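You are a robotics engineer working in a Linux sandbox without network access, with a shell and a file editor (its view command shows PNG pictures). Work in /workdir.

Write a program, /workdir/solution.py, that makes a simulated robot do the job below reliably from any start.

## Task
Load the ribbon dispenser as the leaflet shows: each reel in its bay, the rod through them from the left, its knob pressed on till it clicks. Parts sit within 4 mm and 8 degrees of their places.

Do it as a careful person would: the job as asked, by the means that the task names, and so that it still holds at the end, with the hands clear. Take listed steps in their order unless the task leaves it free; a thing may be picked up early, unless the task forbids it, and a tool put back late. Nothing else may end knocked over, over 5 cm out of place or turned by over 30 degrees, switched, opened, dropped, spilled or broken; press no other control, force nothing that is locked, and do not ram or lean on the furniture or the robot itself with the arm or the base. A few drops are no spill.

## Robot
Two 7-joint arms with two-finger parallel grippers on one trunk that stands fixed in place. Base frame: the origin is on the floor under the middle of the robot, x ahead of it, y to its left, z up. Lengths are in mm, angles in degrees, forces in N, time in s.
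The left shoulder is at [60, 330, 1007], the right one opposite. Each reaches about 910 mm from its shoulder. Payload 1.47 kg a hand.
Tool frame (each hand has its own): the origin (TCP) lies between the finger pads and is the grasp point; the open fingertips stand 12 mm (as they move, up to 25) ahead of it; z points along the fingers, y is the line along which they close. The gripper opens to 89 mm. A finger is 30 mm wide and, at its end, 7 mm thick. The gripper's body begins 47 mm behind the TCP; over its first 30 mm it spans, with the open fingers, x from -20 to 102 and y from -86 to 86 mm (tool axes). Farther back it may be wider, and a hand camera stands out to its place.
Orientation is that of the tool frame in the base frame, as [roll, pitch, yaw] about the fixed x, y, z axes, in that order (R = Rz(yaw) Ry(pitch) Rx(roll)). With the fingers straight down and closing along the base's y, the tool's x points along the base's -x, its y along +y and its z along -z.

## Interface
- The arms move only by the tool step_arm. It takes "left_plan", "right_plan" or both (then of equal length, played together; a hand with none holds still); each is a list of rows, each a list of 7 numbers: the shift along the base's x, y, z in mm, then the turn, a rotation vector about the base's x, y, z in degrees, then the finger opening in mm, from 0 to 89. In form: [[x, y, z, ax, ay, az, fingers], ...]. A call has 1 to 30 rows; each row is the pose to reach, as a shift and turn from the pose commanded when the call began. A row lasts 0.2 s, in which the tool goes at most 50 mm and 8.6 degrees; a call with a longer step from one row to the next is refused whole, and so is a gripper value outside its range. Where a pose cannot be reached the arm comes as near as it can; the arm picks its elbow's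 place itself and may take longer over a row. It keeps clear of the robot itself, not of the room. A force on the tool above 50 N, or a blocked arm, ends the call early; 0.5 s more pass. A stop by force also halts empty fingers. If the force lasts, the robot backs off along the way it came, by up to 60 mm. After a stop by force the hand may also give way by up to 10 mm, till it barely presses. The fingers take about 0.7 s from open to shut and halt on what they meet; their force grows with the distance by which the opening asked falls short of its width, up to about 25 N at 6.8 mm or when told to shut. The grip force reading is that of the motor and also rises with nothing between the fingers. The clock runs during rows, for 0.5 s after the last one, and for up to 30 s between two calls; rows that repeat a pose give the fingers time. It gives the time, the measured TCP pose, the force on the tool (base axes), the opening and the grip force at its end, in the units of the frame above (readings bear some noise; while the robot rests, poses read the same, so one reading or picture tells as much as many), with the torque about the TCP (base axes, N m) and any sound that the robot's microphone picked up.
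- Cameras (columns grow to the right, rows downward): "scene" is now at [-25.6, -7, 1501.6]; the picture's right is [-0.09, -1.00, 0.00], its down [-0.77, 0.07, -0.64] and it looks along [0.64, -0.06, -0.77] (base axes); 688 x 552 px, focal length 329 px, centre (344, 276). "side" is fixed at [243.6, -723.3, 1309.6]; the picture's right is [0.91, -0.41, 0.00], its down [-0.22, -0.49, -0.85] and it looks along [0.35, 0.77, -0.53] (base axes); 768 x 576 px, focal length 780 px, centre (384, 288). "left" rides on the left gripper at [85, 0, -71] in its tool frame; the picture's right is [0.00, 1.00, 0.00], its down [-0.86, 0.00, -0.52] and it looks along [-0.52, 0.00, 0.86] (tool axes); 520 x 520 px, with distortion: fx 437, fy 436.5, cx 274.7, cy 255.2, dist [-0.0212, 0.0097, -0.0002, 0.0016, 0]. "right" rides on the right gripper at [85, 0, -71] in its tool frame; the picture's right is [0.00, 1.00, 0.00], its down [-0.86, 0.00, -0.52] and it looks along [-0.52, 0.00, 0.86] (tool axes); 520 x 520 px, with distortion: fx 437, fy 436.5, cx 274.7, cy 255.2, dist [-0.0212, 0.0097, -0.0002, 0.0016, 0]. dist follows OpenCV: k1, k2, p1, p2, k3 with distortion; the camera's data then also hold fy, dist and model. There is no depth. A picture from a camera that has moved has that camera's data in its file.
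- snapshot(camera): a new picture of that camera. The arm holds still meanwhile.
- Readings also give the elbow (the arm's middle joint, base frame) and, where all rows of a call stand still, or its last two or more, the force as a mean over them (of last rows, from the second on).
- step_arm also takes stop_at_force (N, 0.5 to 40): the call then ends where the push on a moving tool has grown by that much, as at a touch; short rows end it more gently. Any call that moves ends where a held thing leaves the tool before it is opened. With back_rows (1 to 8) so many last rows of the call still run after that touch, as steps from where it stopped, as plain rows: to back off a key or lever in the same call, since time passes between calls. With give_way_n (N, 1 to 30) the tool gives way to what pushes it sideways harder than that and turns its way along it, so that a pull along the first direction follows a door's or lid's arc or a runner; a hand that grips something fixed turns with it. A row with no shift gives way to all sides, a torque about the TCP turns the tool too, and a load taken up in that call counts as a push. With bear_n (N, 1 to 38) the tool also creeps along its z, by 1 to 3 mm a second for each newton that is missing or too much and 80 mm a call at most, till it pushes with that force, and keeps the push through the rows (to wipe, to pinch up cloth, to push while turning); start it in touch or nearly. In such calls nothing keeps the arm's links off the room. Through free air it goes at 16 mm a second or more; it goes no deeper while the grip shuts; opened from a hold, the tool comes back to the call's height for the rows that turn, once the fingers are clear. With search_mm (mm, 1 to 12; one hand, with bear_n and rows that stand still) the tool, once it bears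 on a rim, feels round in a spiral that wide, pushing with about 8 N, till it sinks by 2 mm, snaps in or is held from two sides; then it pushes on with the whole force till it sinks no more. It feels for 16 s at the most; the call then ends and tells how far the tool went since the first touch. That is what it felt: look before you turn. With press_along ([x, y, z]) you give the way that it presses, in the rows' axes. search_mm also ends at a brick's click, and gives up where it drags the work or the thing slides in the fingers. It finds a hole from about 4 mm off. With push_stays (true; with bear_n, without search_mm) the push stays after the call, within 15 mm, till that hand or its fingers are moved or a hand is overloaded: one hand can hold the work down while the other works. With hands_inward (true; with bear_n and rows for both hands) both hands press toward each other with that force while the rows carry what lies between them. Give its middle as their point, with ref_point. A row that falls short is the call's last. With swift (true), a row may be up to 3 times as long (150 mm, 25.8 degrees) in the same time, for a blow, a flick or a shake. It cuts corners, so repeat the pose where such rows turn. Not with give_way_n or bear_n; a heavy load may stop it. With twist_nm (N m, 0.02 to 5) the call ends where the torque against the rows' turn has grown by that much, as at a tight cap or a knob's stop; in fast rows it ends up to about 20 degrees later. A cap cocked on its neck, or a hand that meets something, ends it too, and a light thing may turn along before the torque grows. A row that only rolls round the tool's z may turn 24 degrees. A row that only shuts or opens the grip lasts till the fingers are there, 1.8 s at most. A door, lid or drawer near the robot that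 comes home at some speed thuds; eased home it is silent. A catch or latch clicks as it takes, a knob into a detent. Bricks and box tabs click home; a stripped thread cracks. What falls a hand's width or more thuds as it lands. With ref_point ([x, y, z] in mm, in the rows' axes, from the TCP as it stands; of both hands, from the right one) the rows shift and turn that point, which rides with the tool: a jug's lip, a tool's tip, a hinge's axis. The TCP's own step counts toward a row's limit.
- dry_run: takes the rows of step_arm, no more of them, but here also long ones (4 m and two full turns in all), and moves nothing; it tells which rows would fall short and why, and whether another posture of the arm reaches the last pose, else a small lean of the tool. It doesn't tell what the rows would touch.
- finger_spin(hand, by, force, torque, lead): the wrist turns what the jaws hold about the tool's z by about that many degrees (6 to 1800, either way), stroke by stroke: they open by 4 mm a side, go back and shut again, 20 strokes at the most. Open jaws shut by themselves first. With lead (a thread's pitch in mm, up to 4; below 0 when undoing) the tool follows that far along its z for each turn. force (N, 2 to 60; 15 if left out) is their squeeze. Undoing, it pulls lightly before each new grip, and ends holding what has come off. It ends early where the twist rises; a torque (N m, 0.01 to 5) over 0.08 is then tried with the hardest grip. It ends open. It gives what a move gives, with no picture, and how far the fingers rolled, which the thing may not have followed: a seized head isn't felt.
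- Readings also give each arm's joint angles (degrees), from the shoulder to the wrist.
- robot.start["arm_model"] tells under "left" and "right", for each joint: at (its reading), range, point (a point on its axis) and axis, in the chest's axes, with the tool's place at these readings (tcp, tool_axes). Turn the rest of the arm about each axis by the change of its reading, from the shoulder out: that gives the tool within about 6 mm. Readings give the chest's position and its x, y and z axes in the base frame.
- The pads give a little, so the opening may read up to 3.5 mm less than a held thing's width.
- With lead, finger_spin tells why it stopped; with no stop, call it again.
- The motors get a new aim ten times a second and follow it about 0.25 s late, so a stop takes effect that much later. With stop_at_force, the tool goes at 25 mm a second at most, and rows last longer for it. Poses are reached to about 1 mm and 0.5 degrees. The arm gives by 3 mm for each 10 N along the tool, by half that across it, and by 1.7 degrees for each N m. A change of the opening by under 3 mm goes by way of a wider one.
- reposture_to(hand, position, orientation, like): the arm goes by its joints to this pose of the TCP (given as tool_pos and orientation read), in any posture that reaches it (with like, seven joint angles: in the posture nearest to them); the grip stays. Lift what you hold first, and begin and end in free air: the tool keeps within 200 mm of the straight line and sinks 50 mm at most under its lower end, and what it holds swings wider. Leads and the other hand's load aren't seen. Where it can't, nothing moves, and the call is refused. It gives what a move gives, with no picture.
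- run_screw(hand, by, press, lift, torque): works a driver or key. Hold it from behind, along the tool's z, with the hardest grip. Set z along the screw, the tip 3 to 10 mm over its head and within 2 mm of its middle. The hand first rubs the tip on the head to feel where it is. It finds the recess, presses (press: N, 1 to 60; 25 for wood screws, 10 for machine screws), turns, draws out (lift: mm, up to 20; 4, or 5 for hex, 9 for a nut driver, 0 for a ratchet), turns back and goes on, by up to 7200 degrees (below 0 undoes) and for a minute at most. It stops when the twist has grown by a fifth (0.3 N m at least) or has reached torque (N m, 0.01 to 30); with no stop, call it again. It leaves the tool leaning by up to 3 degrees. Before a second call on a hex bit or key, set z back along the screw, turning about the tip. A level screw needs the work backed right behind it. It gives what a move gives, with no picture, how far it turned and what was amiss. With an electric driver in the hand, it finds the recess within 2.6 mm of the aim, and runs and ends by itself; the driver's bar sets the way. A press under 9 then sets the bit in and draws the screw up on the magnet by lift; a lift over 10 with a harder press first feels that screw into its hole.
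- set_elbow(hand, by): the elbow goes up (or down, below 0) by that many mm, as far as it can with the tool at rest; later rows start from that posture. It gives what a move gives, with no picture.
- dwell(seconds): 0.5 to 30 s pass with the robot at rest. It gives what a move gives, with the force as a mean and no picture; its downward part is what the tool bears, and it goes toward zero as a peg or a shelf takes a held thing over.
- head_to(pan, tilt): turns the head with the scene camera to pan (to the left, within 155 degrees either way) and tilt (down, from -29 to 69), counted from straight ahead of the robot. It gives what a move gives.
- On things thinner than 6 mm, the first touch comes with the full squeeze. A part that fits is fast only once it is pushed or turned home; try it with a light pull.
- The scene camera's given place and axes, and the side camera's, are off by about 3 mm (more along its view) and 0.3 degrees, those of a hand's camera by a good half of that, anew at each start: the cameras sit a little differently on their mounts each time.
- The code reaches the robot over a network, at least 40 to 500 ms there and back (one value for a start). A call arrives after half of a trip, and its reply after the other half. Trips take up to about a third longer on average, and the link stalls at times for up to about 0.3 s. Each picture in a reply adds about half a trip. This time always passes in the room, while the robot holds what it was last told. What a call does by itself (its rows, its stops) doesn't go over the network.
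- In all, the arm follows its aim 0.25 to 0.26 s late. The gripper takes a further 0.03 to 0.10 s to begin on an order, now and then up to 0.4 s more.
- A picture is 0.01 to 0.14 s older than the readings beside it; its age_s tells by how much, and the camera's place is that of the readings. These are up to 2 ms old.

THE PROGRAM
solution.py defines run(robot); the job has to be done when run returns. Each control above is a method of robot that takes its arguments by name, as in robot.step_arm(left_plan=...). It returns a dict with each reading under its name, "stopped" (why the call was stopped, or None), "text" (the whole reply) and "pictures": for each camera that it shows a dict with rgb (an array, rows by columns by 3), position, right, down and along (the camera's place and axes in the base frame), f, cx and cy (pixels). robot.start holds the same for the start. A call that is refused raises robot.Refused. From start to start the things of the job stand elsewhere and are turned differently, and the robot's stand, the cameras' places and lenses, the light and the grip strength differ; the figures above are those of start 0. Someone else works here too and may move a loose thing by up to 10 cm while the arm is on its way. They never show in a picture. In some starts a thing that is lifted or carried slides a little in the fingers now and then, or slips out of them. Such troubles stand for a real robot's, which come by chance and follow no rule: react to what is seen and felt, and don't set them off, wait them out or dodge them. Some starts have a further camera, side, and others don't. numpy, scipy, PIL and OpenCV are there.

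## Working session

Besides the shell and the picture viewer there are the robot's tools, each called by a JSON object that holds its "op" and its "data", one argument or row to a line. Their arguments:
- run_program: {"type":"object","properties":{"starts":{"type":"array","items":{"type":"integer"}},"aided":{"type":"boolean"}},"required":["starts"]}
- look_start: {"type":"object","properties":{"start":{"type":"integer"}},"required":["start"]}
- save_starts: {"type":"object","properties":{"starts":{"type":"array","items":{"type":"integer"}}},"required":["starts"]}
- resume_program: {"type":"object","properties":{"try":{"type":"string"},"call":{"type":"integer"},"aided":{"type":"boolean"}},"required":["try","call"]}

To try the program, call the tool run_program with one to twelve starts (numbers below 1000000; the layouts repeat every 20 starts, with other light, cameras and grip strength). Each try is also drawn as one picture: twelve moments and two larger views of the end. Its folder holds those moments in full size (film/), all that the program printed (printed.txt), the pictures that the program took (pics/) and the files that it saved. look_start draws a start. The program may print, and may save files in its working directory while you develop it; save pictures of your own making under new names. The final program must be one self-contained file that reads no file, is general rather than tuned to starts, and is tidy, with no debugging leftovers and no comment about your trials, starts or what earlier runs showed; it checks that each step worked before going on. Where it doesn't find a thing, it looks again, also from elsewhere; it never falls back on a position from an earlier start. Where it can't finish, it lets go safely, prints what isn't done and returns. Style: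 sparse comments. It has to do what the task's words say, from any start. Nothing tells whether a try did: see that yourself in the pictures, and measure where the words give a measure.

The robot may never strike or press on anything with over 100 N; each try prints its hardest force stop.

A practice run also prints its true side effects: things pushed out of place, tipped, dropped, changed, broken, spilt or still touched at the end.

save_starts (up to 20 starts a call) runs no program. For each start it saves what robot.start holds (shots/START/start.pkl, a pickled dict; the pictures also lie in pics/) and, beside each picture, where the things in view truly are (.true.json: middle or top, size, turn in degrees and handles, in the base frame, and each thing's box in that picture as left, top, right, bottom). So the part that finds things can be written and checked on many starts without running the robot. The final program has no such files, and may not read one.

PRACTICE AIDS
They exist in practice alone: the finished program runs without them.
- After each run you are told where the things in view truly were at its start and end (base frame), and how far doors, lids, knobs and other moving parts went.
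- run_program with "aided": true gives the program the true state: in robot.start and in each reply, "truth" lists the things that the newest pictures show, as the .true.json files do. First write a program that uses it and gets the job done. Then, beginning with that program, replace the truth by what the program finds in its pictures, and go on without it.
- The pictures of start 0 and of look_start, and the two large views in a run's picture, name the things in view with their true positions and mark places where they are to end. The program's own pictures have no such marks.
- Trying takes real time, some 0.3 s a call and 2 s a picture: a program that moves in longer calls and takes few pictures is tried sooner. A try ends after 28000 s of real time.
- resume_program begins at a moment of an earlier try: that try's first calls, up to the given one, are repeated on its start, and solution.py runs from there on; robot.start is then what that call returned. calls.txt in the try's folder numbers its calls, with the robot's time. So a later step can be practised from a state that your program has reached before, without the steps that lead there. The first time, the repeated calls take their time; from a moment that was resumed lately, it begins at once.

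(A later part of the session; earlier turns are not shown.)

View /workdir/runs/014_start19/film.png

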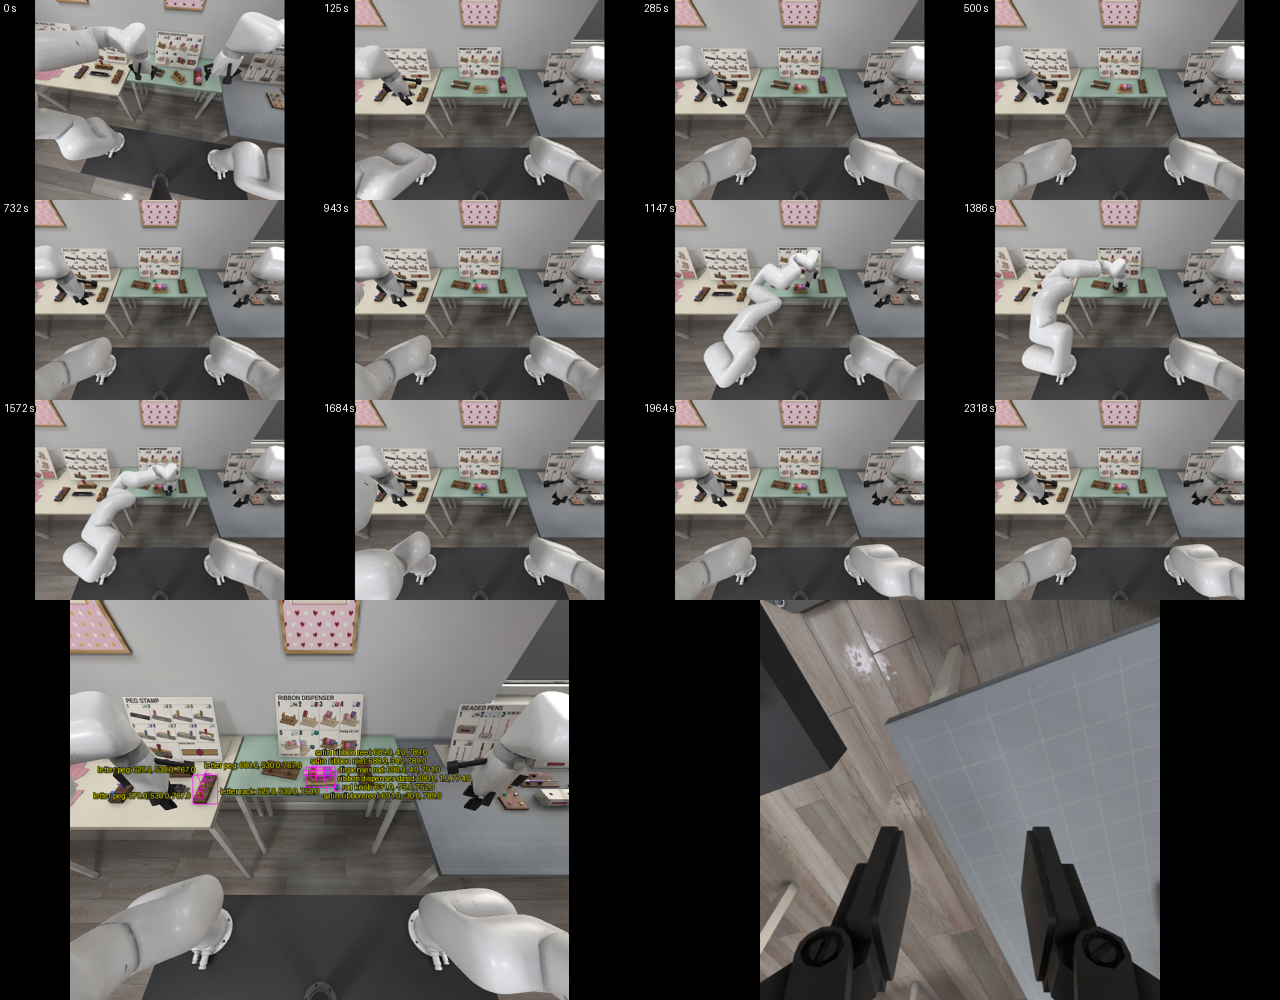

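```bash
cd /workdir && awk '/^rod rod/{c++} c==1' runs/014_start19/log.txt | head -24 | cut -c1-200; echo; awk '$1==329{f=1} $1==366{f=0} f' runs/014_start19/log.txt | cut -c1-200; echo;  awk '$1==457{f=1} $1==570{f=0} f' runs/014_start19/log.txt | grep -v "track\|verify" | cut -c1-170
```

```text
rod rod [683.73 213.91 789.93] yaw -89.23 pitch -0.93 match [0.53 0.62] ('local', array([ 4.86,  0.03, 21.58]), array([57.3 ,  0.03, -0.07])) ([684.0, 148.0, 791.0], 97.0, 91)
  197 419.1 left n3 [  0.3 -14.5   2.2  -2.6  -0.   -0.    0. ]  -> [683.1, 204.9, 814.3] F [0.26, 0.28, -0.42] gap 21.9 J [  8  83 -75]  
  198 420.3 left n2 [ 0.8 -0.8 -0.6 -0.2 -0.1 -0.1  0. ]  -> [685.1, 203.8, 813.1] F [-0.2, 0.2, 0.0] gap 21.9 J [  8  83 -76]  
  199 421.4 left n2 [-0.6 -0.   0.2  0.2  0.   0.2  0. ]  -> [685.1, 204.0, 812.9] F [-0.8, 0.7, -0.3] gap 21.9 J [  8  83 -76]  
  200 422.5 left n2 [-0.6 -0.2  0.4  0.2 -0.1 -0.1  0. ]  -> [683.9, 203.8, 813.8] F [-0.1, 0.2, -0.9] gap 21.9 J [  8  83 -75]  
  201 423.6 left n2 [ 0.2 -0.  -0.2 -0.2 -0.  -0.1  0. ]  -> [683.9, 203.7, 813.8] F [-0.3, -0.3, 0.3] gap 21.9 J [  8  83 -75]  
  202 424.7 left n2 [ 0.2  0.1 -0.2 -0.2 -0.  -0.1  0. ]  -> [685.0, 203.9, 812.4] F [-0.8, 0.6, 0.2] gap 21.9 J [  8  83 -76]  
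  203 425.8 left n2 [-0.6 -0.1  0.7  0.1 -0.1  0.3  0. ]  -> [685.2, 203.0, 813.4] F [0.8, -0.3, -0.6] gap 21.9 J [  8  83 -76]  
  204 426.9 left n2 [-0.7  0.5  0.   0.1  0.  -0.1  0. ]  -> [684.0, 204.1, 813.2] F [-1.0, -0.3, -1.0] gap 21.9 J [  8  83 -76]  
  205 428.8 left n6 [  0.2 -14.3   0.    0.    0.    0.    0. ] 9 -> [683.0, 190.0, 813.3] F [-0.2, 2.6, 0.2] gap 21.9 J [  8  82 -74]  
  207 None snapshot right {'taken': ''} cpu 65
track stand [685.99  -0.93 740.  ] yaw -88.74 pitch -0.00 match [0.36]  ([686.0, -11.0, 774.0], -89.0, 0)
pushed 8 7.5 [ 0.12  2.64 -0.06] [ 0.02  0.02 -0.03]
  208 432.4 left n5 [  0.3 -11.5  -0.    0.    0.    0.    0. ] 9 -> [683.2, 179.5, 813.1] F [-0.3, 4.0, 1.0] gap 21.9 J [  8  82 -73]  
  210 None snapshot right {'taken': ''} cpu 66
track stand [685.89  -1.93 740.  ] yaw -88.70 pitch 0.00 match [0.3]  ([686.0, -22.0, 774.0], -89.0, 0)
pushed 19 17.5 [ 0.23  3.04 -0.09] [-0.03  0.01  0.01]
  211 436.8 left n10 [  0.6 -24.5   0.    0.    0.    0.    0. ] 9 -> [684.5, 153.9, 812.9] F [0.1, 2.9, -0.6] gap 21.9 J [  9  79 -71]  
  213 None snapshot right {'taken': ''} cpu 66
track stand [685.56   0.76 740.  ] yaw -88.26 pitch -0.00 match [0.21]  ([686.0, -47.0, 774.0], -89.0, 0)
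TROUBLE the stand is not where it was
  214 439.9 left n3 [ 1.3  0.3 -1.4 -0.2  0.2 -0.1  0. ]  -> [685.3, 153.9, 811.7] F [-0.7, 2.75, 0.14] gap 21.9 J [  9  79 -71]  
  215 441.2 right n3 [ 0.1  0.5  0.6  0.  -0.1 -0.  89. ]  -> [593.6, -65.0, 915.4] F [0.19, 0.01, -0.04] gap 88.2 J [ 27 120 126]  
  216 447.9 left n30 [-0.3 44.6 -1.3  0.   0.   0.   0. ] 4 -> [685.8, 198.1, 810.2] F [-0.2, 0.3, -0.4] gap 21.9 J [  9  82 -75]  

  329 None snapshot left {'taken': ''} cpu 88
track knob [772.28 148.51 763.98] yaw 76.77 pitch -0.24 match [0.69]  ([772.0, 149.0, 764.0], -20.0, 90)
hole -0.16 knob [772.33 148.52 764.01] yaw 76.72 pitch -0.21 match [0.69]  ([772.0, 149.0, 764.0], -20.0, 90)
  330 685.6 left n20 [ 24.5  33.7   4.4 -29.2   8.2  53.   44. ]  -> [764.8, 149.4, 850.2] F [0.17, 0.0, -0.41] gap 43.4 J [-13  60  -4]  
  331 687.1 left n4 [  0.    0.6 -16.2   0.    0.    0.   44. ] 6 -> [765.0, 150.3, 833.8] F [0.6, 0.2, 0.5] gap 43.4 J [-12  61  -4]  
  333 None snapshot left {'taken': ''} cpu 105
track knob [772.52 148.59 764.68] yaw 76.69 pitch 0.68 match [0.55]  ([772.0, 149.0, 764.0], -20.0, 90)
pick knob [772.34 148.53 764.26] yaw 76.89 pitch -0.13 match [0.54 0.65]  ([772.0, 149.0, 764.0], -20.0, 90)
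  334 690.5 left n3 [  2.7  -0.8 -15.5  -0.   -0.    0.1  44. ]  -> [767.8, 150.8, 818.7] F [0.18, 0.13, -0.17] gap 43.4 J [-12  60  -4]  
  335 693.0 left n9 [  5.1  -2.4 -32.    0.    0.    0.   44. ] 4 -> [771.9, 148.4, 786.6] F [-0.6, -0.6, 0.1] gap 43.4 J [-12  59  -4]  
  336 694.1 left n2 [ 0.7  0.   0.1 -0.1  0.   0.1 44. ]  -> [772.4, 149.2, 785.7] F [-0.4, 0.6, 0.9] gap 43.4 J [-11  59  -4]  
  337 695.2 left n2 [ 0.4 -0.5  0.7  0.1 -0.  -0.1 44. ]  -> [773.6, 147.8, 787.0] F [0.8, -0.7, 0.3] gap 43.4 J [-12  58  -4]  
  338 696.9 left n3 [0. 0. 0. 0. 0. 0. 0.]  -> [773.7, 147.8, 787.2] F [-0.06, 0.14, 0.26] gap 24.2 J [-12  58  -4]  
  339 698.2 left n3 [ 0.  0. 10.  0. -0. -0.  0.]  -> [774.2, 148.3, 797.4] F [-0.3, -0.17, 0.25] gap 24.2 J [-12  57  -4]  
  340 699.7 left n4 [-0.1 -0.4 26.6  0.1 -0.  -0.1  0. ]  -> [775.0, 147.0, 822.7] F [0.03, 0.09, -0.08] gap 24.2 J [-12  56  -4]  
  342 None snapshot left {'taken': ''} cpu 106
track knob [771.91 147.52 797.36] yaw 75.96 pitch 1.17 match [0.53] ('local', array([-7.47, -0.04, 24.21]), array([  1.33, -57.27,  -1.25])) ([773.0, 147.0, 799.0], 48.0, 90)
  343 704.0 left n16 [-145.  -202.6   41.8   -0.1   10.1   14.2    0. ]  -> [716.2, 66.0, 865.8] F [-1.3, -2.1, -1.0] gap 0.0 J [-15  62   8] stopped in row 9 (left hand): the held thing left the tool
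  345 706.8 left n3 [ 0.  0.  0.  0.  0.  0. 44.]  -> [718.6, 70.4, 866.0] F [-0.3, -0.23, 0.13] gap 43.8 J [-15  61   8]  
TROUBLE the knob slipped out of the fingers
  346 708.1 left n3 [ 2.4  4.4  0.2  0.2 -0.2  0.2 44. ]  -> [721.2, 74.3, 866.0] F [0.05, -0.25, -0.14] gap 43.8 J [-15  60   9]  
  347 709.4 right n3 [ 0.  -0.8 -0.5  0.1  0.1  0.  89. ]  -> [349.8, -430.9, 1028.2] F [-0.06, 0.24, -0.13] gap 88.8 J [  5 137 -92]  
  348 714.8 left n22 [-368.6  359.6  164.     5.     4.6  -62.1   44. ]  -> [350.9, 434.9, 1030.7] F [-0.01, -0.23, 0.25] gap 43.8 J [-28 136 -72]  
  349 716.4 reposture_to   cpu 107
  350 721.8 right n23 [ 308.2  450.2 -137.9   -0.9   -0.5   75.    89. ]  -> [655.7, 18.2, 892.0] F [0.45, 0.08, 0.13] gap 88.8 J [  27   52 -105]  
  352 None snapshot right {'taken': ''} cpu 107
track stand [686.43   0.02 740.  ] yaw -89.59 pitch 0.00 match [0.49]  ([686.0, -1.0, 774.0], -90.0, 0)
track rod [686.36  66.42 791.12] yaw -89.89 pitch 0.30 match [0.55] ('local', array([-66.4 ,   0.41,  51.12]), array([57.29, -0.3 ,  0.3 ])) ([686.0, 2.0, 791.0], 0.0, 90)
verify 0.4 rod [686.36  66.42 791.12] yaw -89.89 pitch 0.30 match [0.55] ('local', array([-66.4 ,   0.41,  51.12]), array([57.29, -0.3 ,  0.3 ])) ([686.0, 2.0, 791.0], 0.0, 90)
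  353 731.1 right n23 [-306.9 -448.6  138.4    0.9    0.1  -74.8   89. ]  -> [350.1, -430.8, 1026.6] F [-0.1, -0.37, -0.13] gap 88.8 J [  6 138 -93]  
  355 None snapshot scene {'taken': ''} cpu 109
  356 738.1 left n22 [ 339.3 -386.9 -144.4    0.9   -0.3  -60.    89. ]  -> [689.4, 43.6, 885.5] F [0.03, -0.11, 0.05] gap 88.8 J [ 20  53 -98]  
  358 None snapshot left {'taken': ''} cpu 110
track knob [708.52  67.31 796.14] yaw 80.40 pitch 1.66 match [0.06]  ([814.0, 59.0, 751.0], -140.0, 90)
search knob [815.85  59.59 749.41] yaw 128.84 pitch 0.77 match [0.49]  ([814.0, 59.0, 751.0], -140.0, 90)
  359 744.4 left n14 [ 78.3  -2.7  -5.6 -14.7 -17.5  36.7  89. ]  -> [767.3, 40.2, 880.5] F [-0.11, 0.18, -0.22] gap 88.8 J [ 13  65 -63]  
  361 None snapshot left {'taken': ''} cpu 111
track knob [814.69  60.29 747.68] yaw 130.08 pitch -1.80 match [0.49]  ([814.0, 59.0, 751.0], -140.0, 90)
  362 752.8 left n24 [  1.8  12.7 -28.5  36.6  -2.1 -70.9  89. ]  -> [769.3, 53.5, 852.1] F [-0.14, -0.26, 0.2] gap 88.8 J [  18   58 -131]  
  363 754.5 left n5 [  0.   -0.2 -23.9   0.    0.    0.   89. ] 6 -> [768.8, 52.4, 827.5] F [-0.1, 0.2, 0.0] gap 88.8 J [  17   58 -130]  
  365 None snapshot left {'taken': ''} cpu 113
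track knob [813.92  58.97 750.82] yaw 131.43 pitch 0.38 match [0.53]  ([814.0, 59.0, 751.0], -140.0, 90)
hole 0.32 knob [813.5   58.85 751.08] yaw 131.28 pitch -0.05 match [0.53]  ([814.0, 59.0, 751.0], -140.0, 90)
TROUBLE no hand can grip the knob

  457 None snapshot left {'taken': ''} cpu 295
hole 0.29 knob [813.68  58.75 751.07] yaw 132.34 pitch 0.21 match [0.52]  ([814.0, 59.0, 751.0], -140.0, 90)
  458 1120.6 left n30 [-47.7  32.7  24.3 -50.4  27.6  93.7  44. ]  -> [721.2, 84.6, 852.3] F [0.4, 0.3, 0.0] gap 43.6 J [ 42  84 -52]  
  459 1124.0 left n14 [62.5  6.6  0.4 -8.7 -5.4 20.3 44. ]  -> [783.8, 92.8, 853.0] F [0.15, -0.14, -0.42] gap 43.6 J [ 36  82 -39]  
  460 1126.7 left n10 [  0.1  -0.8 -45.3   0.    0.    0.   44. ] 6 -> [784.5, 91.6, 807.9] F [0.2, -0.4, -0.3] gap 43.6 J [ 35  81 -40]  
  462 None snapshot left {'taken': ''} cpu 305
pick knob [813.55  59.06 750.46] yaw 130.63 pitch -0.02 match [0.52 0.44]  ([814.0, 59.0, 751.0], -140.0, 90)
  463 1130.7 left n3 [  8.3  -7.5 -11.9   0.   -0.   -1.7  44. ]  -> [792.1, 84.3, 795.6] F [0.07, -0.24, -0.21] gap 43.6 J [ 35  77 -42]  
  464 1133.0 left n8 [ 13.6 -16.2 -23.9   0.    0.    0.   44. ] 4 -> [806.3, 67.5, 771.1] F [-0.2, 0.8, -0.8] gap 43.6 J [ 34  68 -42]  
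  465 1134.7 left n3 [0. 0. 0. 0. 0. 0. 0.]  -> [806.3, 67.1, 771.6] F [0.07, 0.04, -0.08] gap 22.1 J [ 34  68 -42]  
  466 1136.0 left n3 [ 0.  0. 10.  0. -0. -0.  0.]  -> [804.8, 67.7, 781.3] F [-0.12, 0.21, 0.16] gap 22.1 J [ 34  69 -42]  
  467 1137.4 left n4 [ 0.5  0.1 40.5 -0.  -0.  -0.   0. ]  -> [806.7, 69.2, 821.9] F [-0.36, -0.29, 0.22] gap 22.1 J [ 34  70 -40]  
  469 None snapshot left {'taken': ''} cpu 306
  470 1146.6 left n30 [-163.  -134.3   43.7  -10.5   43.1  120.9    0. ]  -> [643.0, -65.8, 867.1] F [-0.1, -0.1, 0.3] gap 22.1 J [-15  37 108]  
  471 1148.9 left n8 [-17.3 -14.2   0.5  -3.8   0.4  13.3   0. ]  -> [625.7, -81.3, 867.5] F [-0.13, -0.2, -0.08] gap 22.1 J [-16  49 121]  
  472 1152.6 left n15 [  0.1   0.7 -73.2   0.    0.    0.    0. ] 6 -> [625.9, -81.2, 794.2] F [0.5, 1.2, -0.1] gap 22.1 J [-15  54 120]  
  473 1154.5 left n6 [  0.   0. -11.   0.   0.   0.   0.] 3.0 -> [626.8, -79.8, 782.1] F [0.2, -0.5, 0.9] gap 22.1 J [-15  55 120]  
  474 1157.8 left n16 [ 0.  0. -9.  0.  0.  0.  0.] 1.8 -> [626.5, -81.4, 777.0] F [-0.5, -0.5, 0.2] gap 22.1 J [-15  54 120] stopped in row 13 (left hand): the force on 
  476 1160.3 left n3 [ 0.1 -0.2  0.4 -0.  -0.1 -0.   0. ]  -> [626.6, -81.6, 777.4] F [-0.45, 0.13, 0.14] gap 22.1 J [-15  54 120]  
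  477 1161.8 left n3 [ 0.  0.  0.  0.  0.  0. 42.]  -> [626.5, -81.9, 777.6] F [-0.48, -0.22, 0.69] gap 42.0 J [-15  54 120]  
  478 1163.5 left n5 [ 0.  0. 81.  0.  0.  0. 42.]  -> [629.1, -80.6, 855.4] F [-0.17, 0.12, 0.21] gap 42.0 J [-15  48 121]  
  479 1170.3 left n30 [-269.8  496.3  168.1    0.2    0.2 -155.2   42. ]  -> [356.3, 415.6, 1024.9] F [-0.5, 1.2, 0.8] gap 42.0 J [-33 137 -59]  
  480 1171.8 left n4 [-8.1 14.8  5.   0.  -0.  -4.6 42. ]  -> [349.9, 430.6, 1030.5] F [-0.54, 0.14, -0.27] gap 42.0 J [-35 136 -65]  
  481 1173.6 reposture_to   cpu 308
  483 None snapshot scene {'taken': ''} cpu 308
  484 1180.0 right n19 [ 255.4  371.9 -144.    -1.    -0.3   59.9   89. ]  -> [602.1, -61.6, 885.2] F [-0.11, -0.04, -0.29] gap 88.8 J [ 32  89 -91]  
  486 None snapshot right {'taken': ''} cpu 308
search knob [634.6  -84.84 750.5 ] yaw 123.23 pitch -3.27 match [0.47]  ([634.0, -84.0, 754.0], -83.0, 134)
  487 1184.6 right n7 [ 15.1   0.5 -46.7  -8.   -5.9  -6.8  89. ]  -> [617.4, -60.4, 839.6] F [0.26, 0.23, -0.02] gap 88.8 J [ 25  88 -77]  
  489 None snapshot right {'taken': ''} cpu 309
search knob [636.09 -86.   752.1 ] yaw 28.04 pitch -0.10 match [0.44]  ([634.0, -84.0, 754.0], -83.0, 134)
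hole -0.15 knob [635.5  -84.95 749.1 ] yaw 28.11 pitch -0.07 match [0.37]  ([634.0, -84.0, 754.0], -83.0, 134)
  490 1192.1 right n21 [ 44.  -10.4  10.3   0.   -0.1 -95.2  89. ]  -> [662.6, -69.6, 849.3] F [-0.02, 0.27, -0.06] gap 88.8 J [10 47 -1]  
  491 1193.4 right n3 [ -0.5  -0.5 -11.9   0.    0.    0.   89. ] 6 -> [662.3, -70.1, 837.5] F [-0.2, 0.8, 0.9] gap 88.8 J [10 49 -1]  
  493 None snapshot right {'taken': ''} cpu 310
search knob [632.03 -84.92 752.01] yaw 66.77 pitch 9.23 match [0.46]  ([634.0, -84.0, 754.0], -83.0, 134)
hole -0.00 knob [632.55 -84.56 752.53] yaw -113.15 pitch -8.34 match [0.45]  ([634.0, -84.0, 754.0], -83.0, 134)
  494 1201.9 right n17 [-33.3 -23.6  13.8  23.1 -21.1  37.8  44. ]  -> [628.8, -94.4, 850.7] F [-0.14, -0.05, 0.18] gap 43.3 J [ 30 106 -51]  
  495 1204.0 right n7 [ -0.2   0.1 -30.    0.    0.    0.   44. ] 6 -> [627.8, -93.4, 821.9] F [-1.3, 0.0, 0.4] gap 43.3 J [ 29 107 -51]  
  497 None snapshot right {'taken': ''} cpu 313
TROUBLE the knob is not where it was
  498 1207.0 left n3 [-0.3  0.1  0.2  0.  -0.1 -0.  42. ]  -> [349.9, 430.7, 1030.3] F [-0.27, -0.11, 0.05] gap 42.0 J [  1 137 -90]  
  499 1208.2 right n3 [-0.6  0.9  1.   0.1  0.  -0.1 44. ]  -> [626.8, -93.3, 822.1] F [-0.14, 0.05, -0.15] gap 43.3 J [ 29 107 -51]  
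  500 1209.8 right n4 [ 0.  0. 40. -0.  0. -0. 44.]  -> [627.6, -93.7, 863.1] F [-0.14, -0.01, 0.4] gap 43.3 J [ 30 106 -51]  
  501 1214.9 right n21 [ 29.7 112.9  28.7 -21.7  -6.2  77.3  89. ]  -> [657.3, 20.1, 892.3] F [0.15, -0.04, -0.04] gap 88.3 J [  31   50 -105]  
  503 None snapshot right {'taken': ''} cpu 314
  504 1224.0 right n23 [-307.3 -449.7  138.2    0.8    0.2  -75.    89. ]  -> [349.8, -429.7, 1028.2] F [-0.33, -0.05, 0.01] gap 88.3 J [ 10 138 -96]  
  506 None snapshot scene {'taken': ''} cpu 316
  507 1230.4 right n19 [ 259.8  372.1 -142.8   -0.9   -0.    59.9   89. ]  -> [610.2, -57.9, 886.5] F [0.27, 0.21, -0.48] gap 88.3 J [ 35  86 -90]  
  509 None snapshot right {'taken': ''} cpu 316
search knob [634.57 -84.83 750.83] yaw 122.73 pitch -4.42 match [0.47]  ([634.0, -84.0, 754.0], -83.0, 134)
  510 1235.0 right n7 [  8.3  -2.1 -47.   -8.   -5.9  -7.3  89. ]  -> [618.4, -61.1, 840.3] F [0.37, 0.15, -0.36] gap 88.3 J [ 28  87 -75]  
  512 None snapshot right {'taken': ''} cpu 317
hole -0.09 knob [632.82 -82.56 755.22] yaw -59.50 pitch 19.99 match [0.39]  ([634.0, -84.0, 754.0], -83.0, 134)
  513 1239.4 right n5 [-0.9  3.5  3.9  0.  -0.1 -2.2 89. ]  -> [617.1, -57.7, 843.7] F [0.03, 0.04, -0.11] gap 88.3 J [ 28  87 -73]  
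  515 None snapshot right {'taken': ''} cpu 319
hole -0.08 knob [633.73 -84.01 753.85] yaw -60.74 pitch 25.95 match [0.46]  ([634.0, -84.0, 754.0], -83.0, 134)
  516 1271.6 right n30 [  29.5  -50.2    7.9   -7.3    8.9 -160.9   44. ]  -> [646.0, -107.5, 850.9] F [-0.1, 0.3, -0.2] gap 43.6 J [ 7 67 53]  
  517 1274.1 right n9 [  3.6  -6.2   0.2   0.8   0.6 -19.9  44. ]  -> [650.4, -113.1, 852.1] F [-0.3, -0.13, 0.02] gap 43.6 J [ 5 77 67]  
  518 1276.2 right n7 [  0.   -0.3 -35.    0.    0.    0.   44. ] 6 -> [648.9, -113.1, 816.4] F [0.6, 1.2, -0.5] gap 43.6 J [ 5 79 66]  
  520 None snapshot right {'taken': ''} cpu 343
pick knob [633.24 -81.62 754.91] yaw -66.77 pitch 33.58 match [0.61 0.35]  ([634.0, -84.0, 754.0], -83.0, 134)
  521 1280.3 right n6 [ -8.8  12.5 -10.   -9.1  -4.3  -5.9  44. ]  -> [641.3, -101.1, 807.5] F [0.17, 0.19, 0.02] gap 43.6 J [ 0 86 78]  
  522 1282.8 right n9 [ -1.8   5.  -32.    0.    0.    0.   44. ] 4 -> [638.8, -96.6, 774.6] F [-0.5, 0.0, 0.5] gap 43.6 J [ 0 87 78]  
  523 1284.4 right n3 [0. 0. 0. 0. 0. 0. 0.]  -> [638.8, -96.9, 774.5] F [-0.02, 0.19, -0.05] gap 21.7 J [ 0 87 78]  
  524 1285.8 right n3 [ 0.  0. 10. -0.  0.  0.  0.]  -> [639.5, -96.9, 785.7] F [-0.29, 0.23, 0.18] gap 21.7 J [ 0 86 78]  
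  525 1287.2 right n4 [ 0.1  0.3 38.3 -0.  -0.   0.1  0. ]  -> [638.3, -96.2, 823.7] F [0.24, 0.0, -0.09] gap 21.7 J [ 0 86 79]  
  527 None snapshot right {'taken': ''} cpu 344
  528 1294.6 right n24 [-17.1  97.1   2.4 -28.2 -39.8  63.3   0. ]  -> [621.7, 1.7, 824.5] F [0.07, 0.21, 0.04] gap 21.2 J [-16 107  79]  
< truncated lines 140-327 >
...5 -0.5  0.  -0.1  0.1 44. ]  -> [629.0, -47.7, 769.6] F [-0.1, -0.3, -0.3] gap 43.9 J [ 1 85 20]  
  744 1919.3 right n3 [0. 0. 0. 0. 0. 0. 0.]  -> [629.0, -47.8, 769.5] F [0.15, -0.12, 0.13] gap 22.1 J [ 1 85 20]  
  745 1920.6 right n3 [ 0.  0. 10.  0.  0. -0.  0.]  -> [627.9, -48.3, 780.9] F [-0.05, -0.22, 0.03] gap 22.1 J [ 1 85 20]  
  746 1922.1 right n4 [ 0.2  0.2 39.   0.  -0.1  0.   0. ]  -> [629.4, -46.7, 818.5] F [0.04, -0.49, 0.5] gap 22.1 J [ 1 83 21]  
  748 None snapshot right {'taken': ''} cpu 657
  749 1925.8 right n5 [ -1.1 -32.8   1.   -0.9   1.6  -5.5   0. ]  -> [627.9, -79.6, 820.8] F [0.11, -0.01, -0.25] gap 22.1 J [ 0 86 23]  
  750 1928.1 right n8 [ -0.1  -0.3 -35.4   0.    0.    0.    0. ] 6 -> [628.2, -81.1, 784.4] F [0.6, 0.1, -0.1] gap 22.1 J [ 0 87 23]  
  751 1930.0 right n6 [  0.   0. -11.   0.   0.   0.   0.] 3.0 -> [628.4, -81.5, 774.4] F [-0.4, 0.2, 0.2] gap 22.1 J [ 0 87 23]  
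  752 1933.1 right n16 [ 0.  0. -9.  0.  0.  0.  0.] 1.8 -> [627.5, -82.0, 769.6] F [0.0, 0.1, 0.6] gap 22.1 J [ 0 88 23] stopped in row 12 (right hand): the force on the
  754 1935.6 right n3 [ 0.1  0.1  0.   0.1 -0.  -0.   0. ]  -> [627.7, -81.9, 769.6] F [0.23, 0.09, 0.1] gap 22.1 J [ 0 88 23]  
  755 1937.1 right n3 [ 0.  0.  0.  0.  0.  0. 42.]  -> [627.7, -82.0, 769.6] F [-0.08, -0.31, 0.05] gap 41.8 J [ 0 88 22]  
  756 1939.0 right n6 [ 0.  0. 89.  0.  0. -0. 42.]  -> [628.7, -81.5, 858.6] F [0.36, 0.0, -0.1] gap 41.8 J [ 0 85 23]  
TROUBLE the knob cannot be turned the right way
  757 1940.3 left n3 [ 0.4 -0.6  0.2 -0.1 -0.1 -0.1 89. ]  -> [350.9, 428.9, 1030.4] F [0.26, -0.24, 0.28] gap 88.9 J [  19  137 -101]  
  758 1941.5 right n3 [ 0.4  0.1 -0.1  0.2 -0.  -0.  42. ]  -> [628.6, -81.6, 858.5] F [-0.11, -0.02, -0.03] gap 41.8 J [ 0 85 23]  
  759 1946.5 right n20 [-278.6 -348.4  171.5    0.3   -1.5   70.    42. ]  -> [349.4, -430.4, 1030.2] F [-0.19, 0.15, 0.05] gap 41.8 J [-18 137 -78]  
  760 1952.0 left n23 [ 308.3 -448.7 -140.3    1.2   -0.3  -74.8   89. ]  -> [659.5, -20.4, 890.0] F [0.39, -0.21, 0.28] gap 88.9 J [  40   49 -102]  
  762 None snapshot left {'taken': ''} cpu 658
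  763 1961.0 left n23 [-309.3  450.1  140.    -0.7    0.2   75.    89. ]  -> [349.5, 429.1, 1029.1] F [-0.01, 0.4, 0.31] gap 88.9 J [  20  137 -102]  
  764 1962.4 reposture_to   cpu 661
  766 None snapshot scene {'taken': ''} cpu 661
  767 1968.8 right n19 [ 253.5  375.2 -143.8   -0.8   -0.1   60.    89. ]  -> [603.7, -55.1, 885.0] F [-0.01, -0.04, 0.09] gap 88.9 J [   0   88 -102]  
  769 None snapshot right {'taken': ''} cpu 661
  770 1973.2 right n6 [  7.9  -3.  -47.9  -7.8  -6.1  -4.9  89. ]  -> [612.0, -58.0, 838.6] F [0.31, 0.13, -0.17] gap 88.9 J [ -6  91 -91]  
  772 None snapshot right {'taken': ''} cpu 662
hole 0.70 knob [627.53 -81.2  752.08] yaw -51.68 pitch 87.00 match [0.58]  ([628.0, -81.0, 752.0], -36.0, 180)
  773 2010.9 right n28 [  16.3  -26.2   11.1   13.    -2.3 -116.7   44. ]  -> [628.1, -83.1, 849.0] F [-0.05, -0.04, -0.14] gap 44.0 J [-22  87   4]  
  774 2013.0 right n7 [ -0.1  -0.5 -31.1   0.    0.    0.   44. ] 6 -> [626.7, -83.6, 817.3] F [0.2, -0.3, -0.7] gap 44.0 J [-21  89   3]  
  776 None snapshot right {'taken': ''} cpu 701
pick knob [627.59 -81.33 752.26] yaw -15.11 pitch 88.11 match [0.49 0.51]  ([628.0, -81.0, 752.0], -36.0, 180)
  777 2016.4 right n4 [ -0.2   2.  -16.8  -1.6  -0.4   6.7  44. ]  -> [627.3, -81.9, 801.1] F [0.09, 0.34, 0.2] gap 44.0 J [-20  89  -2]  
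  778 2018.7 right n8 [  0.4   0.3 -31.8   0.    0.    0.   44. ] 4 -> [627.7, -81.8, 769.9] F [0.2, -0.5, -0.3] gap 44.0 J [-20  89  -3]  
  779 2020.4 right n3 [0. 0. 0. 0. 0. 0. 0.]  -> [627.6, -81.9, 769.7] F [0.03, -0.14, -0.24] gap 21.7 J [-20  89  -3]  
  780 2021.7 right n3 [ 0.  0. 10.  0.  0. -0.  0.]  -> [626.2, -81.9, 778.6] F [-0.11, -0.09, -0.14] gap 21.7 J [-20  89  -3]  
  781 2023.2 right n4 [ 0.9  0.1 40.7  0.   0.  -0.   0. ]  -> [626.7, -82.4, 821.2] F [0.08, 0.13, 0.28] gap 21.7 J [-21  88  -2]  
  783 None snapshot right {'taken': ''} cpu 701
  784 2026.9 right n6 [ -0.3  81.8  -1.4  -0.7   2.8 -15.    0. ]  -> [628.7, 1.3, 820.6] F [0.16, 0.21, 0.08] gap 21.7 J [-21  69  20]  
  785 2029.2 right n8 [ -0.8  -0.8 -35.8   0.    0.    0.    0. ] 6 -> [627.7, -0.7, 782.5] F [0.9, -0.4, 0.2] gap 21.7 J [-20  71  19]  
  786 2031.1 right n6 [  0.   0. -11.   0.   0.   0.   0.] 3.0 -> [627.0, -1.3, 771.3] F [-0.1, 0.1, 0.6] gap 21.7 J [-20  72  19]  
  787 2032.8 right n16 [ 0.  0. -9.  0.  0.  0.  0.] 1.8 -> [627.3, -0.7, 770.2] F [0.3, 0.1, -0.1] gap 21.7 J [-20  72  19] stopped in row 5 (right hand): the force on t
  789 2035.3 right n3 [-0.1  0.7 -0.1  0.   0.   0.   0. ]  -> [627.1, 0.1, 770.1] F [0.26, -0.04, 0.04] gap 21.7 J [-20  71  19]  
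  790 2036.8 right n3 [ 0.  0.  0.  0.  0.  0. 41.]  -> [627.1, 0.0, 770.1] F [-0.06, -0.01, 0.0] gap 40.8 J [-20  71  19]  
  791 2038.7 right n6 [ 0.   0.  89.2 -0.   0.  -0.  41. ]  -> [627.2, 0.2, 859.4] F [-0.34, 0.08, 0.14] gap 40.8 J [-20  68  21]  
  792 2044.0 right n22 [-277.2 -430.1  170.6    1.5   -2.9   69.9   41. ]  -> [351.7, -429.4, 1030.3] F [0.1, 0.1, 0.02] gap 40.8 J [-36 136 -63]  
  793 2045.9 reposture_to   cpu 702
  795 None snapshot scene {'taken': ''} cpu 702
  796 2052.9 right n22 [ 253.1  456.3 -143.3   -0.8   -0.1   60.    89. ]  -> [603.8, 27.0, 885.7] F [0.23, 0.27, -0.05] gap 88.6 J [ 25  73 -87]  
  798 None snapshot right {'taken': ''} cpu 702
  799 2057.2 right n6 [  1.4  -7.4 -36.4  -7.2  -6.9   7.5  89. ]  -> [604.5, 19.1, 848.4] F [-0.15, 0.05, -0.1] gap 88.6 J [ 22  80 -86]  
  800 2058.5 right n3 [  0.2   0.3 -12.8   0.    0.    0.   89. ] 6 -> [604.3, 20.1, 837.1] F [0.1, 0.3, -0.3] gap 88.6 J [ 22  80 -86]  
  802 None snapshot right {'taken': ''} cpu 703
hole 0.65 knob [625.32   1.91 753.54] yaw -112.08 pitch 89.55 match [0.5]  ([626.0, 1.0, 752.0], -51.0, 180)
  803 2095.2 right n23 [-254.9 -449.6  193.8   11.1    2.7  -67.3   89. ]  -> [349.9, -430.8, 1029.8] F [-0.15, -0.17, 0.32] gap 88.6 J [ -2 137 -88]  
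  804 2100.4 left n22 [ 275.3 -428.7 -182.7    0.2    0.1 -102.3   44. ]  -> [625.0, 1.5, 848.1] F [0.5, -0.05, -0.27] gap 44.3 J [  22   74 -133]  
  805 2102.3 left n6 [  0.2  -0.  -29.2   0.    0.    0.   44. ] 6 -> [626.2, 2.4, 817.9] F [1.0, 0.0, 1.0] gap 44.3 J [  22   75 -132]  
  807 None snapshot left {'taken': ''} cpu 747
pick knob [626.14   1.01 751.63] yaw -138.26 pitch 89.17 match [0.45 0.45]  ([626.0, 1.0, 752.0], -51.0, 180)
  808 2105.6 left n3 [  0.8  -0.8 -17.9  -0.   -0.1   3.8  44. ]  -> [626.3, 1.3, 800.9] F [0.05, -0.04, -0.45] gap 44.3 J [  21   75 -129]  
  809 2108.1 left n9 [ -0.1  -0.4 -32.3   0.    0.    0.   44. ] 4 -> [626.4, -0.0, 767.5] F [0.3, 1.1, 0.3] gap 44.3 J [  20   76 -128]  
  810 2109.2 left n2 [-0.2  0.6  0.8 -0.1 -0.  -0.1 44. ]  -> [626.4, 0.1, 767.7] F [0.3, 0.4, -0.5] gap 44.3 J [  20   76 -128]  
  811 2110.9 left n3 [0. 0. 0. 0. 0. 0. 0.]  -> [626.3, 0.4, 767.8] F [-0.15, 0.03, 0.3] gap 22.1 J [  20   76 -128]  
  812 2112.2 left n3 [ 0.  0. 10.  0.  0. -0.  0.]  -> [625.9, 0.8, 778.5] F [-0.27, -0.13, 0.07] gap 22.1 J [  20   76 -128]  
  813 2113.6 left n4 [ 0.   0.2 39.4 -0.1 -0.  -0.   0. ]  -> [626.0, 1.2, 817.5] F [0.1, 0.09, -0.31] gap 22.1 J [  21   75 -129]  
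  815 None snapshot left {'taken': ''} cpu 747
  816 2122.5 left n30 [  4.7 -73.6  -0.2   4.1   0.9 161.3   0. ]  -> [630.8, -73.3, 817.8] F [0.0, 0.3, -0.5] gap 21.8 J [-5 46 25]  
  817 2124.2 left n5 [ 0.2 -3.2 -0.  -0.   0.1  7.1  0. ]  -> [631.0, -76.9, 818.4] F [-0.19, -0.12, -0.24] gap 21.8 J [-5 45 32]  
  818 2126.5 left n8 [ -0.1   0.6 -35.4   0.    0.    0.    0. ] 6 -> [630.5, -75.4, 781.9] F [-0.3, -0.3, 0.2] gap 21.8 J [-5 48 32]  
  819 2128.4 left n6 [  0.   0. -11.   0.   0.   0.   0.] 3.0 -> [630.9, -75.2, 771.7] F [-0.1, 0.7, -0.1] gap 21.8 J [-5 48 32]  
  820 2131.2 left n16 [ 0.  0. -9.  0.  0.  0.  0.] 1.8 -> [631.4, -75.2, 768.3] F [-0.3, -0.4, -0.2] gap 21.8 J [-5 48 32] stopped in row 10 (left hand): the force on th
  822 2133.6 left n3 [-0.8 -0.1  0.  -0.1  0.   0.   0. ]  -> [629.5, -75.1, 768.5] F [-0.14, 0.13, 0.04] gap 21.8 J [-5 49 32]  
  823 2135.1 left n3 [ 0.  0.  0.  0.  0.  0. 42.]  -> [629.6, -75.1, 768.5] F [-0.18, 0.05, 0.15] gap 41.4 J [-5 49 32]  
  824 2137.0 left n6 [ 0.   0.  91.2  0.  -0.  -0.  42. ]  -> [629.9, -75.7, 858.3] F [-0.18, -0.16, 0.33] gap 41.4 J [-5 42 33]  
  825 2142.8 left n25 [-280.2  505.5  171.1   -1.1   -3.1  -70.1   42. ]  -> [350.3, 431.3, 1029.9] F [-0.3, -0.05, -0.02] gap 41.4 J [-27 136 -72]  
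  826 2144.4 reposture_to   cpu 748
  828 None snapshot scene {'taken': ''} cpu 748
  829 2151.0 right n20 [ 255.9  381.8 -143.6   -0.8   -0.1   59.9   89. ]  -> [607.7, -48.1, 887.0] F [0.0, 0.26, 0.07] gap 88.6 J [ 20  86 -95]  
  831 None snapshot right {'taken': ''} cpu 749
  832 2155.2 right n5 [  2.9  -6.6 -37.   -7.4  -6.5   2.4  89. ]  -> [608.4, -54.4, 849.0] F [0.47, -0.03, 0.33] gap 88.6 J [ 16  92 -89]  
  833 2156.5 right n3 [  0.6  -0.3 -12.3   0.    0.    0.   89. ] 6 -> [609.6, -55.1, 837.3] F [0.5, 0.9, 0.3] gap 88.6 J [ 15  92 -88]  
  835 None snapshot right {'taken': ''} cpu 750
hole 0.65 knob [628.95 -75.27 752.15] yaw -48.76 pitch 88.32 match [0.59]  ([629.0, -76.0, 752.0], 100.0, 180)
  836 2194.2 right n28 [  19.6  -21.9   11.3   12.9   -2.4 -120.9   44. ]  -> [630.1, -77.4, 848.5] F [0.17, 0.01, -0.28] gap 43.3 J [-1 86 11]  
  837 2196.3 right n7 [ -0.4   0.3 -31.3   0.    0.    0.   44. ] 6 -> [628.4, -77.9, 816.9] F [-0.2, 0.8, -0.2] gap 43.3 J [-1 88 11]  
  839 None snapshot right {'taken': ''} cpu 781
pick knob [628.7  -75.43 752.07] yaw -149.22 pitch 88.76 match [0.56 0.51]  ([629.0, -76.0, 752.0], 100.0, 180)
  840 2201.1 right n3 [ -2.2   0.8 -16.1  -0.6  -2.2   0.   44. ]  -> [625.8, -77.0, 800.8] F [0.16, 0.15, -0.39] gap 43.3 J [-2 91 12]  
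  841 2203.4 right n8 [  2.3   1.3 -31.7   0.    0.    0.   44. ] 4 -> [628.6, -76.1, 768.6] F [0.3, 0.3, -0.5] gap 43.3 J [-2 91 12]  
  842 2204.9 right n3 [0. 0. 0. 0. 0. 0. 0.]  -> [628.4, -76.2, 768.5] F [0.03, -0.03, -0.03] gap 22.2 J [-2 91 12]  
  843 2206.2 right n3 [ 0.  0. 10. -0.  0.  0.  0.]  -> [628.0, -76.0, 778.6] F [-0.27, 0.02, -0.06] gap 22.2 J [-2 91 12]  
  844 2207.7 right n4 [ 0.4  0.4 39.7 -0.  -0.1  0.   0. ]  -> [629.7, -75.5, 818.7] F [-0.3, 0.13, -0.18] gap 22.2 J [-2 90 12]  
  846 None snapshot right {'taken': ''} cpu 783
  847 2211.4 right n6 [ -2.8  71.2  -1.    0.3   2.9 -11.1   0. ]  -> [625.1, -3.7, 815.6] F [0.05, 0.19, -0.52] gap 22.2 J [-2 76 28]  
  848 2213.5 right n7 [  0.7  -0.3 -34.    0.    0.    0.    0. ] 6 -> [626.9, -3.7, 783.0] F [-0.7, 0.8, -1.3] gap 22.2 J [-2 76 27]  
  849 2215.4 right n6 [  0.   0. -11.   0.   0.   0.   0.] 3.0 -> [627.1, -3.7, 772.6] F [-0.3, 0.4, 0.6] gap 22.2 J [-2 76 27]  
  850 2217.8 right n16 [ 0.  0. -9.  0.  0.  0.  0.] 1.8 -> [627.2, -4.4, 768.6] F [-0.5, -0.6, 0.7] gap 22.2 J [-2 77 27] stopped in row 9 (right hand): the force on the
  852 2220.3 right n3 [0. 0. 0. 0. 0. 0. 0.]  -> [627.1, -4.4, 768.6] F [0.15, 0.2, 0.74] gap 22.2 J [-2 77 27]  
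  853 2221.8 right n3 [ 0.  0.  0.  0.  0.  0. 42.]  -> [627.1, -4.4, 768.6] F [0.0, -0.04, -0.01] gap 42.1 J [-2 77 27]  
  854 2223.7 right n6 [ 0.   0.  90.3  0.  -0.  -0.  42. ]  -> [624.8, -4.5, 860.6] F [-0.15, 0.07, 0.25] gap 42.1 J [-2 74 28]  
  855 2229.0 right n22 [-276.  -425.6  170.3   -0.3   -1.2   69.6   42. ]  -> [352.1, -430.0, 1029.0] F [-0.1, -0.16, 0.56] gap 42.1 J [-23 136 -75]  
  856 2230.5 reposture_to   cpu 784
  858 None snapshot scene {'taken': ''} cpu 784
  859 2237.5 right n22 [ 253.6  453.  -143.7   -0.6   -0.1   60.1   89. ]  -> [602.9, 24.0, 887.2] F [-0.08, 0.2, 0.13] gap 88.6 J [ 25  74 -87]  
  861 None snapshot right {'taken': ''} cpu 784
  862 2242.3 right n8 [ -1.4 -14.  -37.1  -6.7  -7.7  19.2  89. ]  -> [602.4, 9.0, 848.6] F [0.28, 0.27, 0.24] gap 88.6 J [ 24  86 -98]  
  863 2243.6 right n3 [ -0.2   0.1 -12.9   0.    0.    0.   89. ] 6 -> [602.2, 9.1, 835.8] F [0.1, -0.3, 0.6] gap 88.6 J [ 23  86 -97]  
  865 None snapshot right {'taken': ''} cpu 785
hole 0.71 knob [626.31  -3.75 752.48] yaw -51.91 pitch 88.35 match [0.5]  ([627.0, -4.0, 752.0], 89.0, 180)
  866 2281.7 right n30 [  24.6  -14.6   12.1   14.1   -1.1 -140.9   44. ]  -> [626.6, -4.8, 849.6] F [-0.2, -0.2, -0.5] gap 44.4 J [ 3 76 22]  
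  867 2282.9 right n2 [ 0.  0.  0.  0.  0.  0. 44.]  -> [626.5, -4.9, 849.2] F [0.05, -0.07, 0.02] gap 44.4 J [ 3 76 22]  
  868 2285.0 right n7 [  0.   -0.2 -31.3   0.    0.    0.   44. ] 6 -> [626.9, -5.4, 816.7] F [-0.4, 0.3, 0.3] gap 44.4 J [ 3 77 22]  
  870 None snapshot right {'taken': ''} cpu 827
pick knob [626.52  -3.99 751.88] yaw -28.55 pitch 89.28 match [0.53 0.5 ]  ([627.0, -4.0, 752.0], 89.0, 180)
  871 2288.4 right n4 [ -0.    1.1 -16.6  -1.1  -0.2  -6.6  44. ]  -> [626.4, -4.7, 800.0] F [-0.2, -0.31, 0.08] gap 44.4 J [ 1 77 29]  
  872 2290.9 right n8 [  0.1   0.6 -31.1   0.    0.    0.   44. ] 4 -> [626.9, -4.8, 770.6] F [-0.7, 1.3, 0.4] gap 44.4 J [ 1 78 29]  
  873 2292.0 right n2 [-0.3  0.5 -1.2  0.1  0.1  0.  44. ]  -> [627.0, -3.7, 768.7] F [-0.4, 0.6, -0.7] gap 44.4 J [ 1 77 29]  
  874 2293.6 right n3 [0. 0. 0. 0. 0. 0. 0.]  -> [627.0, -3.7, 768.8] F [0.17, -0.02, 0.06] gap 22.1 J [ 1 77 29]  
  875 2294.9 right n3 [ 0.  0. 10. -0. -0.  0.  0.]  -> [627.0, -4.7, 777.9] F [-0.28, -0.04, -0.13] gap 22.1 J [ 1 78 29]  
  876 2296.4 right n4 [-0.3  0.6 41.   0.1  0.1  0.   0. ]  -> [626.4, -2.4, 819.9] F [-0.33, -0.35, 0.39] gap 22.1 J [ 1 76 29]  
  878 None snapshot right {'taken': ''} cpu 828
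  879 2300.3 right n6 [  6.2 -73.   -0.7  -1.2   1.3  -1.4   0. ]  -> [633.1, -78.3, 817.8] F [0.21, -0.34, -0.06] gap 22.1 J [ 0 84 24]  
  880 2302.4 right n7 [ -0.3   1.2 -34.5   0.    0.    0.    0. ] 6 -> [633.1, -75.6, 783.9] F [-0.2, 0.7, 0.1] gap 22.1 J [ 0 84 24]  
  881 2304.3 right n6 [  0.   0. -11.   0.   0.   0.   0.] 3.0 -> [632.1, -75.4, 772.6] F [0.4, 0.8, -0.3] gap 22.1 J [ 0 85 24]  
  882 2306.8 right n16 [ 0.  0. -9.  0.  0.  0.  0.] 1.8 -> [632.3, -74.3, 768.6] F [0.3, 0.0, 0.6] gap 22.1 J [ 0 85 24] stopped in row 9 (right hand): the force on the 
  884 2309.3 right n3 [0. 0. 0. 0. 0. 0. 0.]  -> [632.3, -74.3, 768.6] F [0.09, 0.11, -0.07] gap 22.1 J [ 0 85 24]  
  885 2310.8 right n3 [ 0.  0.  0.  0.  0.  0. 42.]  -> [631.8, -74.5, 768.4] F [0.21, -0.04, 0.1] gap 41.7 J [ 0 85 24]  
  886 2312.7 right n6 [ 0.   0.  90.3  0.  -0.   0.  42. ]  -> [630.9, -75.8, 860.7] F [-0.18, 0.05, 0.15] gap 41.7 J [ 0 82 24]  
TROUBLE the knob cannot be turned the right way
  887 2317.5 right n20 [-281.6 -355.   170.2    1.5   -0.8   69.9   42. ]  -> [351.4, -429.3, 1030.1] F [0.03, 0.17, 0.34] gap 41.7 J [-19 137 -78]  
END red reel [-34.25  -0.39  49.09]
END pink reel [-4.35 -0.45 48.79]
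END purple reel [31.1   0.42 48.51]
END rod [-65.92  -0.69  52.49]
```

```bash
cd /workdir && cat dev/h.py; cat dev/t15.py; cat dev/m.py; ls runs/014_start19 | grep -E "o(355|365|766|772|489)"
```

```text
import sys; sys.path.insert(0,'/workdir/dev')
import os; os.chdir('/workdir/v')
import builtins, pickle, json, time
import numpy as np
for n in ('dev_call','dev_note','dev_print','dev_image','dev_trouble'): setattr(builtins,n,lambda *a,**k:None)
from p4_job import *
np.set_printoptions(suppress=True,linewidth=200,precision=1)
class Fake:
    class Refused(Exception): pass
    def __init__(s,n): s.start=pickle.load(open(f'/workdir/shots/{n}/start.pkl','rb'))
    def snapshot(s,camera): return s.start
def things(n):
    T={}
    for cam in('scene','left','right','side'):
        try:
            for t in json.load(open(f'/workdir/shots/{n}/pics/000_{cam}.true.json'))['things']: T[t['name']+(str(t['size'][2]) if 'reel' in t['name'] else '')]=t
        except FileNotFoundError: pass
    return list(T.values())
def world(n):
    from tu import truth
    j=Job(Fake(n)); T=things(n)
    for b in j.bodies: b.local=truth(T,b)
    v=j.snap.__func__
    hands=[(hand_shape(a.gap,10),a.pose) for a in j.arms]
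    p=j.link.readings['pictures']['scene']; j.overview=View(p,Camera(),camera_pose(p),j.bodies,hands)
    if not j.leaflet.local: j.overview.find_leaflet(j.leaflet,j.stand.pose.p+150*X)
    return j

import glob,re
def shot(run,call):
    d=glob.glob(f'/workdir/runs/{run}')[0]
    snaps=[int(l.split()[0]) for l in open(d+'/calls.txt') if 'snapshot' in l]
    f=[x for x in sorted(glob.glob(d+'/pics/*.png')) if not os.path.basename(x).startswith('000')][snaps.index(call)]
    p=json.load(open(f[:-3]+'json')); p['rgb']=cv2.imread(f)[...,::-1].copy()
    return p,json.load(open(f'{d}/read{call:03d}.json'))
def logged(run,call):
    """job with the state that the log shows at that call"""
    d=glob.glob(f'/workdir/runs/{run}')[0]
    j=Job(Fake(int(d.split('start')[1])%20)); num=lambda s:np.array(s.split(),float)
    order=[]
    for l in open(d+'/log.txt'):
        if l.startswith('  '):
            if int(l.split()[0])>call: break
            if 'snapshot' in l: cam=l.split()[3]
            continue
        m=re.search(r'(stand|red reel|pink reel|purple reel|rod|knob|leaflet) \[([^\]]*)\] yaw (\S+) pitch (\S+) match \[([^\]]*)\](.*)',l)
        if not m: continue
        if l.startswith('calibrate'):
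            a=getattr(j,cam); a.camera=Camera(); a.camera.error=Pose().nudged(num(l[l.index('[')+1:l.index(']')]))
        b=[b for b in j.bodies if b.name==m[1]][0]
        if num(m[5]).min()<0.33: continue
        b.carrier=None; b.local=Pose(num(m[2]),turn(float(m[3])*Z)@turn(-float(m[4])*Y))
        if l.startswith('verify'): b.ride(j.stand)
    return j
def replay(j,run,call,arm=None):
    p,r=shot(run,call); rd=dict(r['read']); rd['pictures']={arm.name if arm else 'scene':p}
    j.link.robot.dwell=lambda seconds:rd; j.link.robot.snapshot=lambda camera:rd
    j.link.readings=rd
    for a in j.arms: a.aim=a.pose
    return j.snap(arm)
def show(v,*bodies,name='a'):
    im=cv2.resize(v.rgb.astype(np.uint8),None,fx=2,fy=2,interpolation=cv2.INTER_CUBIC)
    for b in bodies:
        for q in v.outline(b,b.pose)[1]: cv2.circle(im,tuple(np.round(q*2+.5).astype(int).tolist()),1,(255,255,0),-1)
    cv2.imwrite(f'/workdir/v/{name}.png',im[...,::-1])
import glob,re,json,numpy as np
from scipy.spatial.transform import Rotation as Ro
np.set_printoptions(precision=2,suppress=True)
A=[]
for d in sorted(glob.glob('/workdir/runs/01[23]_*')):
    L=open(d+'/log.txt').read().splitlines()
    for i,l in enumerate(L):
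        m=re.match(r'rod rod \[(.*?)\] yaw (\S+) pitch (\S+).*\(\[(\S+), (\S+), (\S+)\], \S+, (\d+)\)',l)
        if m:
            p=np.array(m[1].split(),float); y,t=np.radians([float(m[2]),float(m[3])]); a=np.array([np.cos(y)*np.cos(t),np.sin(y)*np.cos(t),np.sin(t)])
            s=[x for x in L[i-3:i] if x.startswith('track stand')][-1]; n=re.match(r'track stand \[(.*?)\].*\(\[(\S+), (\S+), ',s)
            A.append(np.r_[p+63.25*a-[float(m[k]) for k in(4,5,6)],float(m[3])-(90-int(m[7])),np.array(n[1].split(),float)[:2]-[float(n[2]),float(n[3])]])
A=np.array(A); print(len(A),'rod mid xyz, pitch, stand xy: mean',A.mean(0),'sd',A.std(0))
import sys,glob,cv2,numpy as np
d=glob.glob(f'/workdir/runs/{sys.argv[1]}')[0]
ims=[]
for p in sys.argv[2:]:
    f=sorted(glob.glob(d+'/'+p+'*'))
    f=[x for x in f if x.endswith(('png','jpg'))]
    if not f: print('no',p); continue
    im=cv2.imread(f[0]); s=520/im.shape[0]; im=cv2.resize(im,None,fx=s,fy=s,interpolation=cv2.INTER_AREA)[:520,:690]
    cv2.putText(im,f[0].split('/')[-1],(5,15),0,.5,(255,255,255),1); ims.append(im)
w=max(i.shape[1] for i in ims); c=3 if w<=520 and len(ims)!=4 else 2; c=min(c,len(ims)); r=(len(ims)+c-1)//c
S=np.zeros((520*r,w*c,3),np.uint8)
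for k,i in enumerate(ims): S[520*(k//c):520*(k//c)+i.shape[0],w*(k%c):w*(k%c)+i.shape[1]]=i
cv2.imwrite('/workdir/v/a.png',S)
o355_room.png
o365_118_track_knob.jpg
o365_119_hole_knob.jpg
o489_156_track_knob.jpg
o489_157_search_knob.jpg
o489_158_hole_knob.jpg
o766_room.png
o772_232_track_knob.jpg
o772_233_hole_knob.jpg
```

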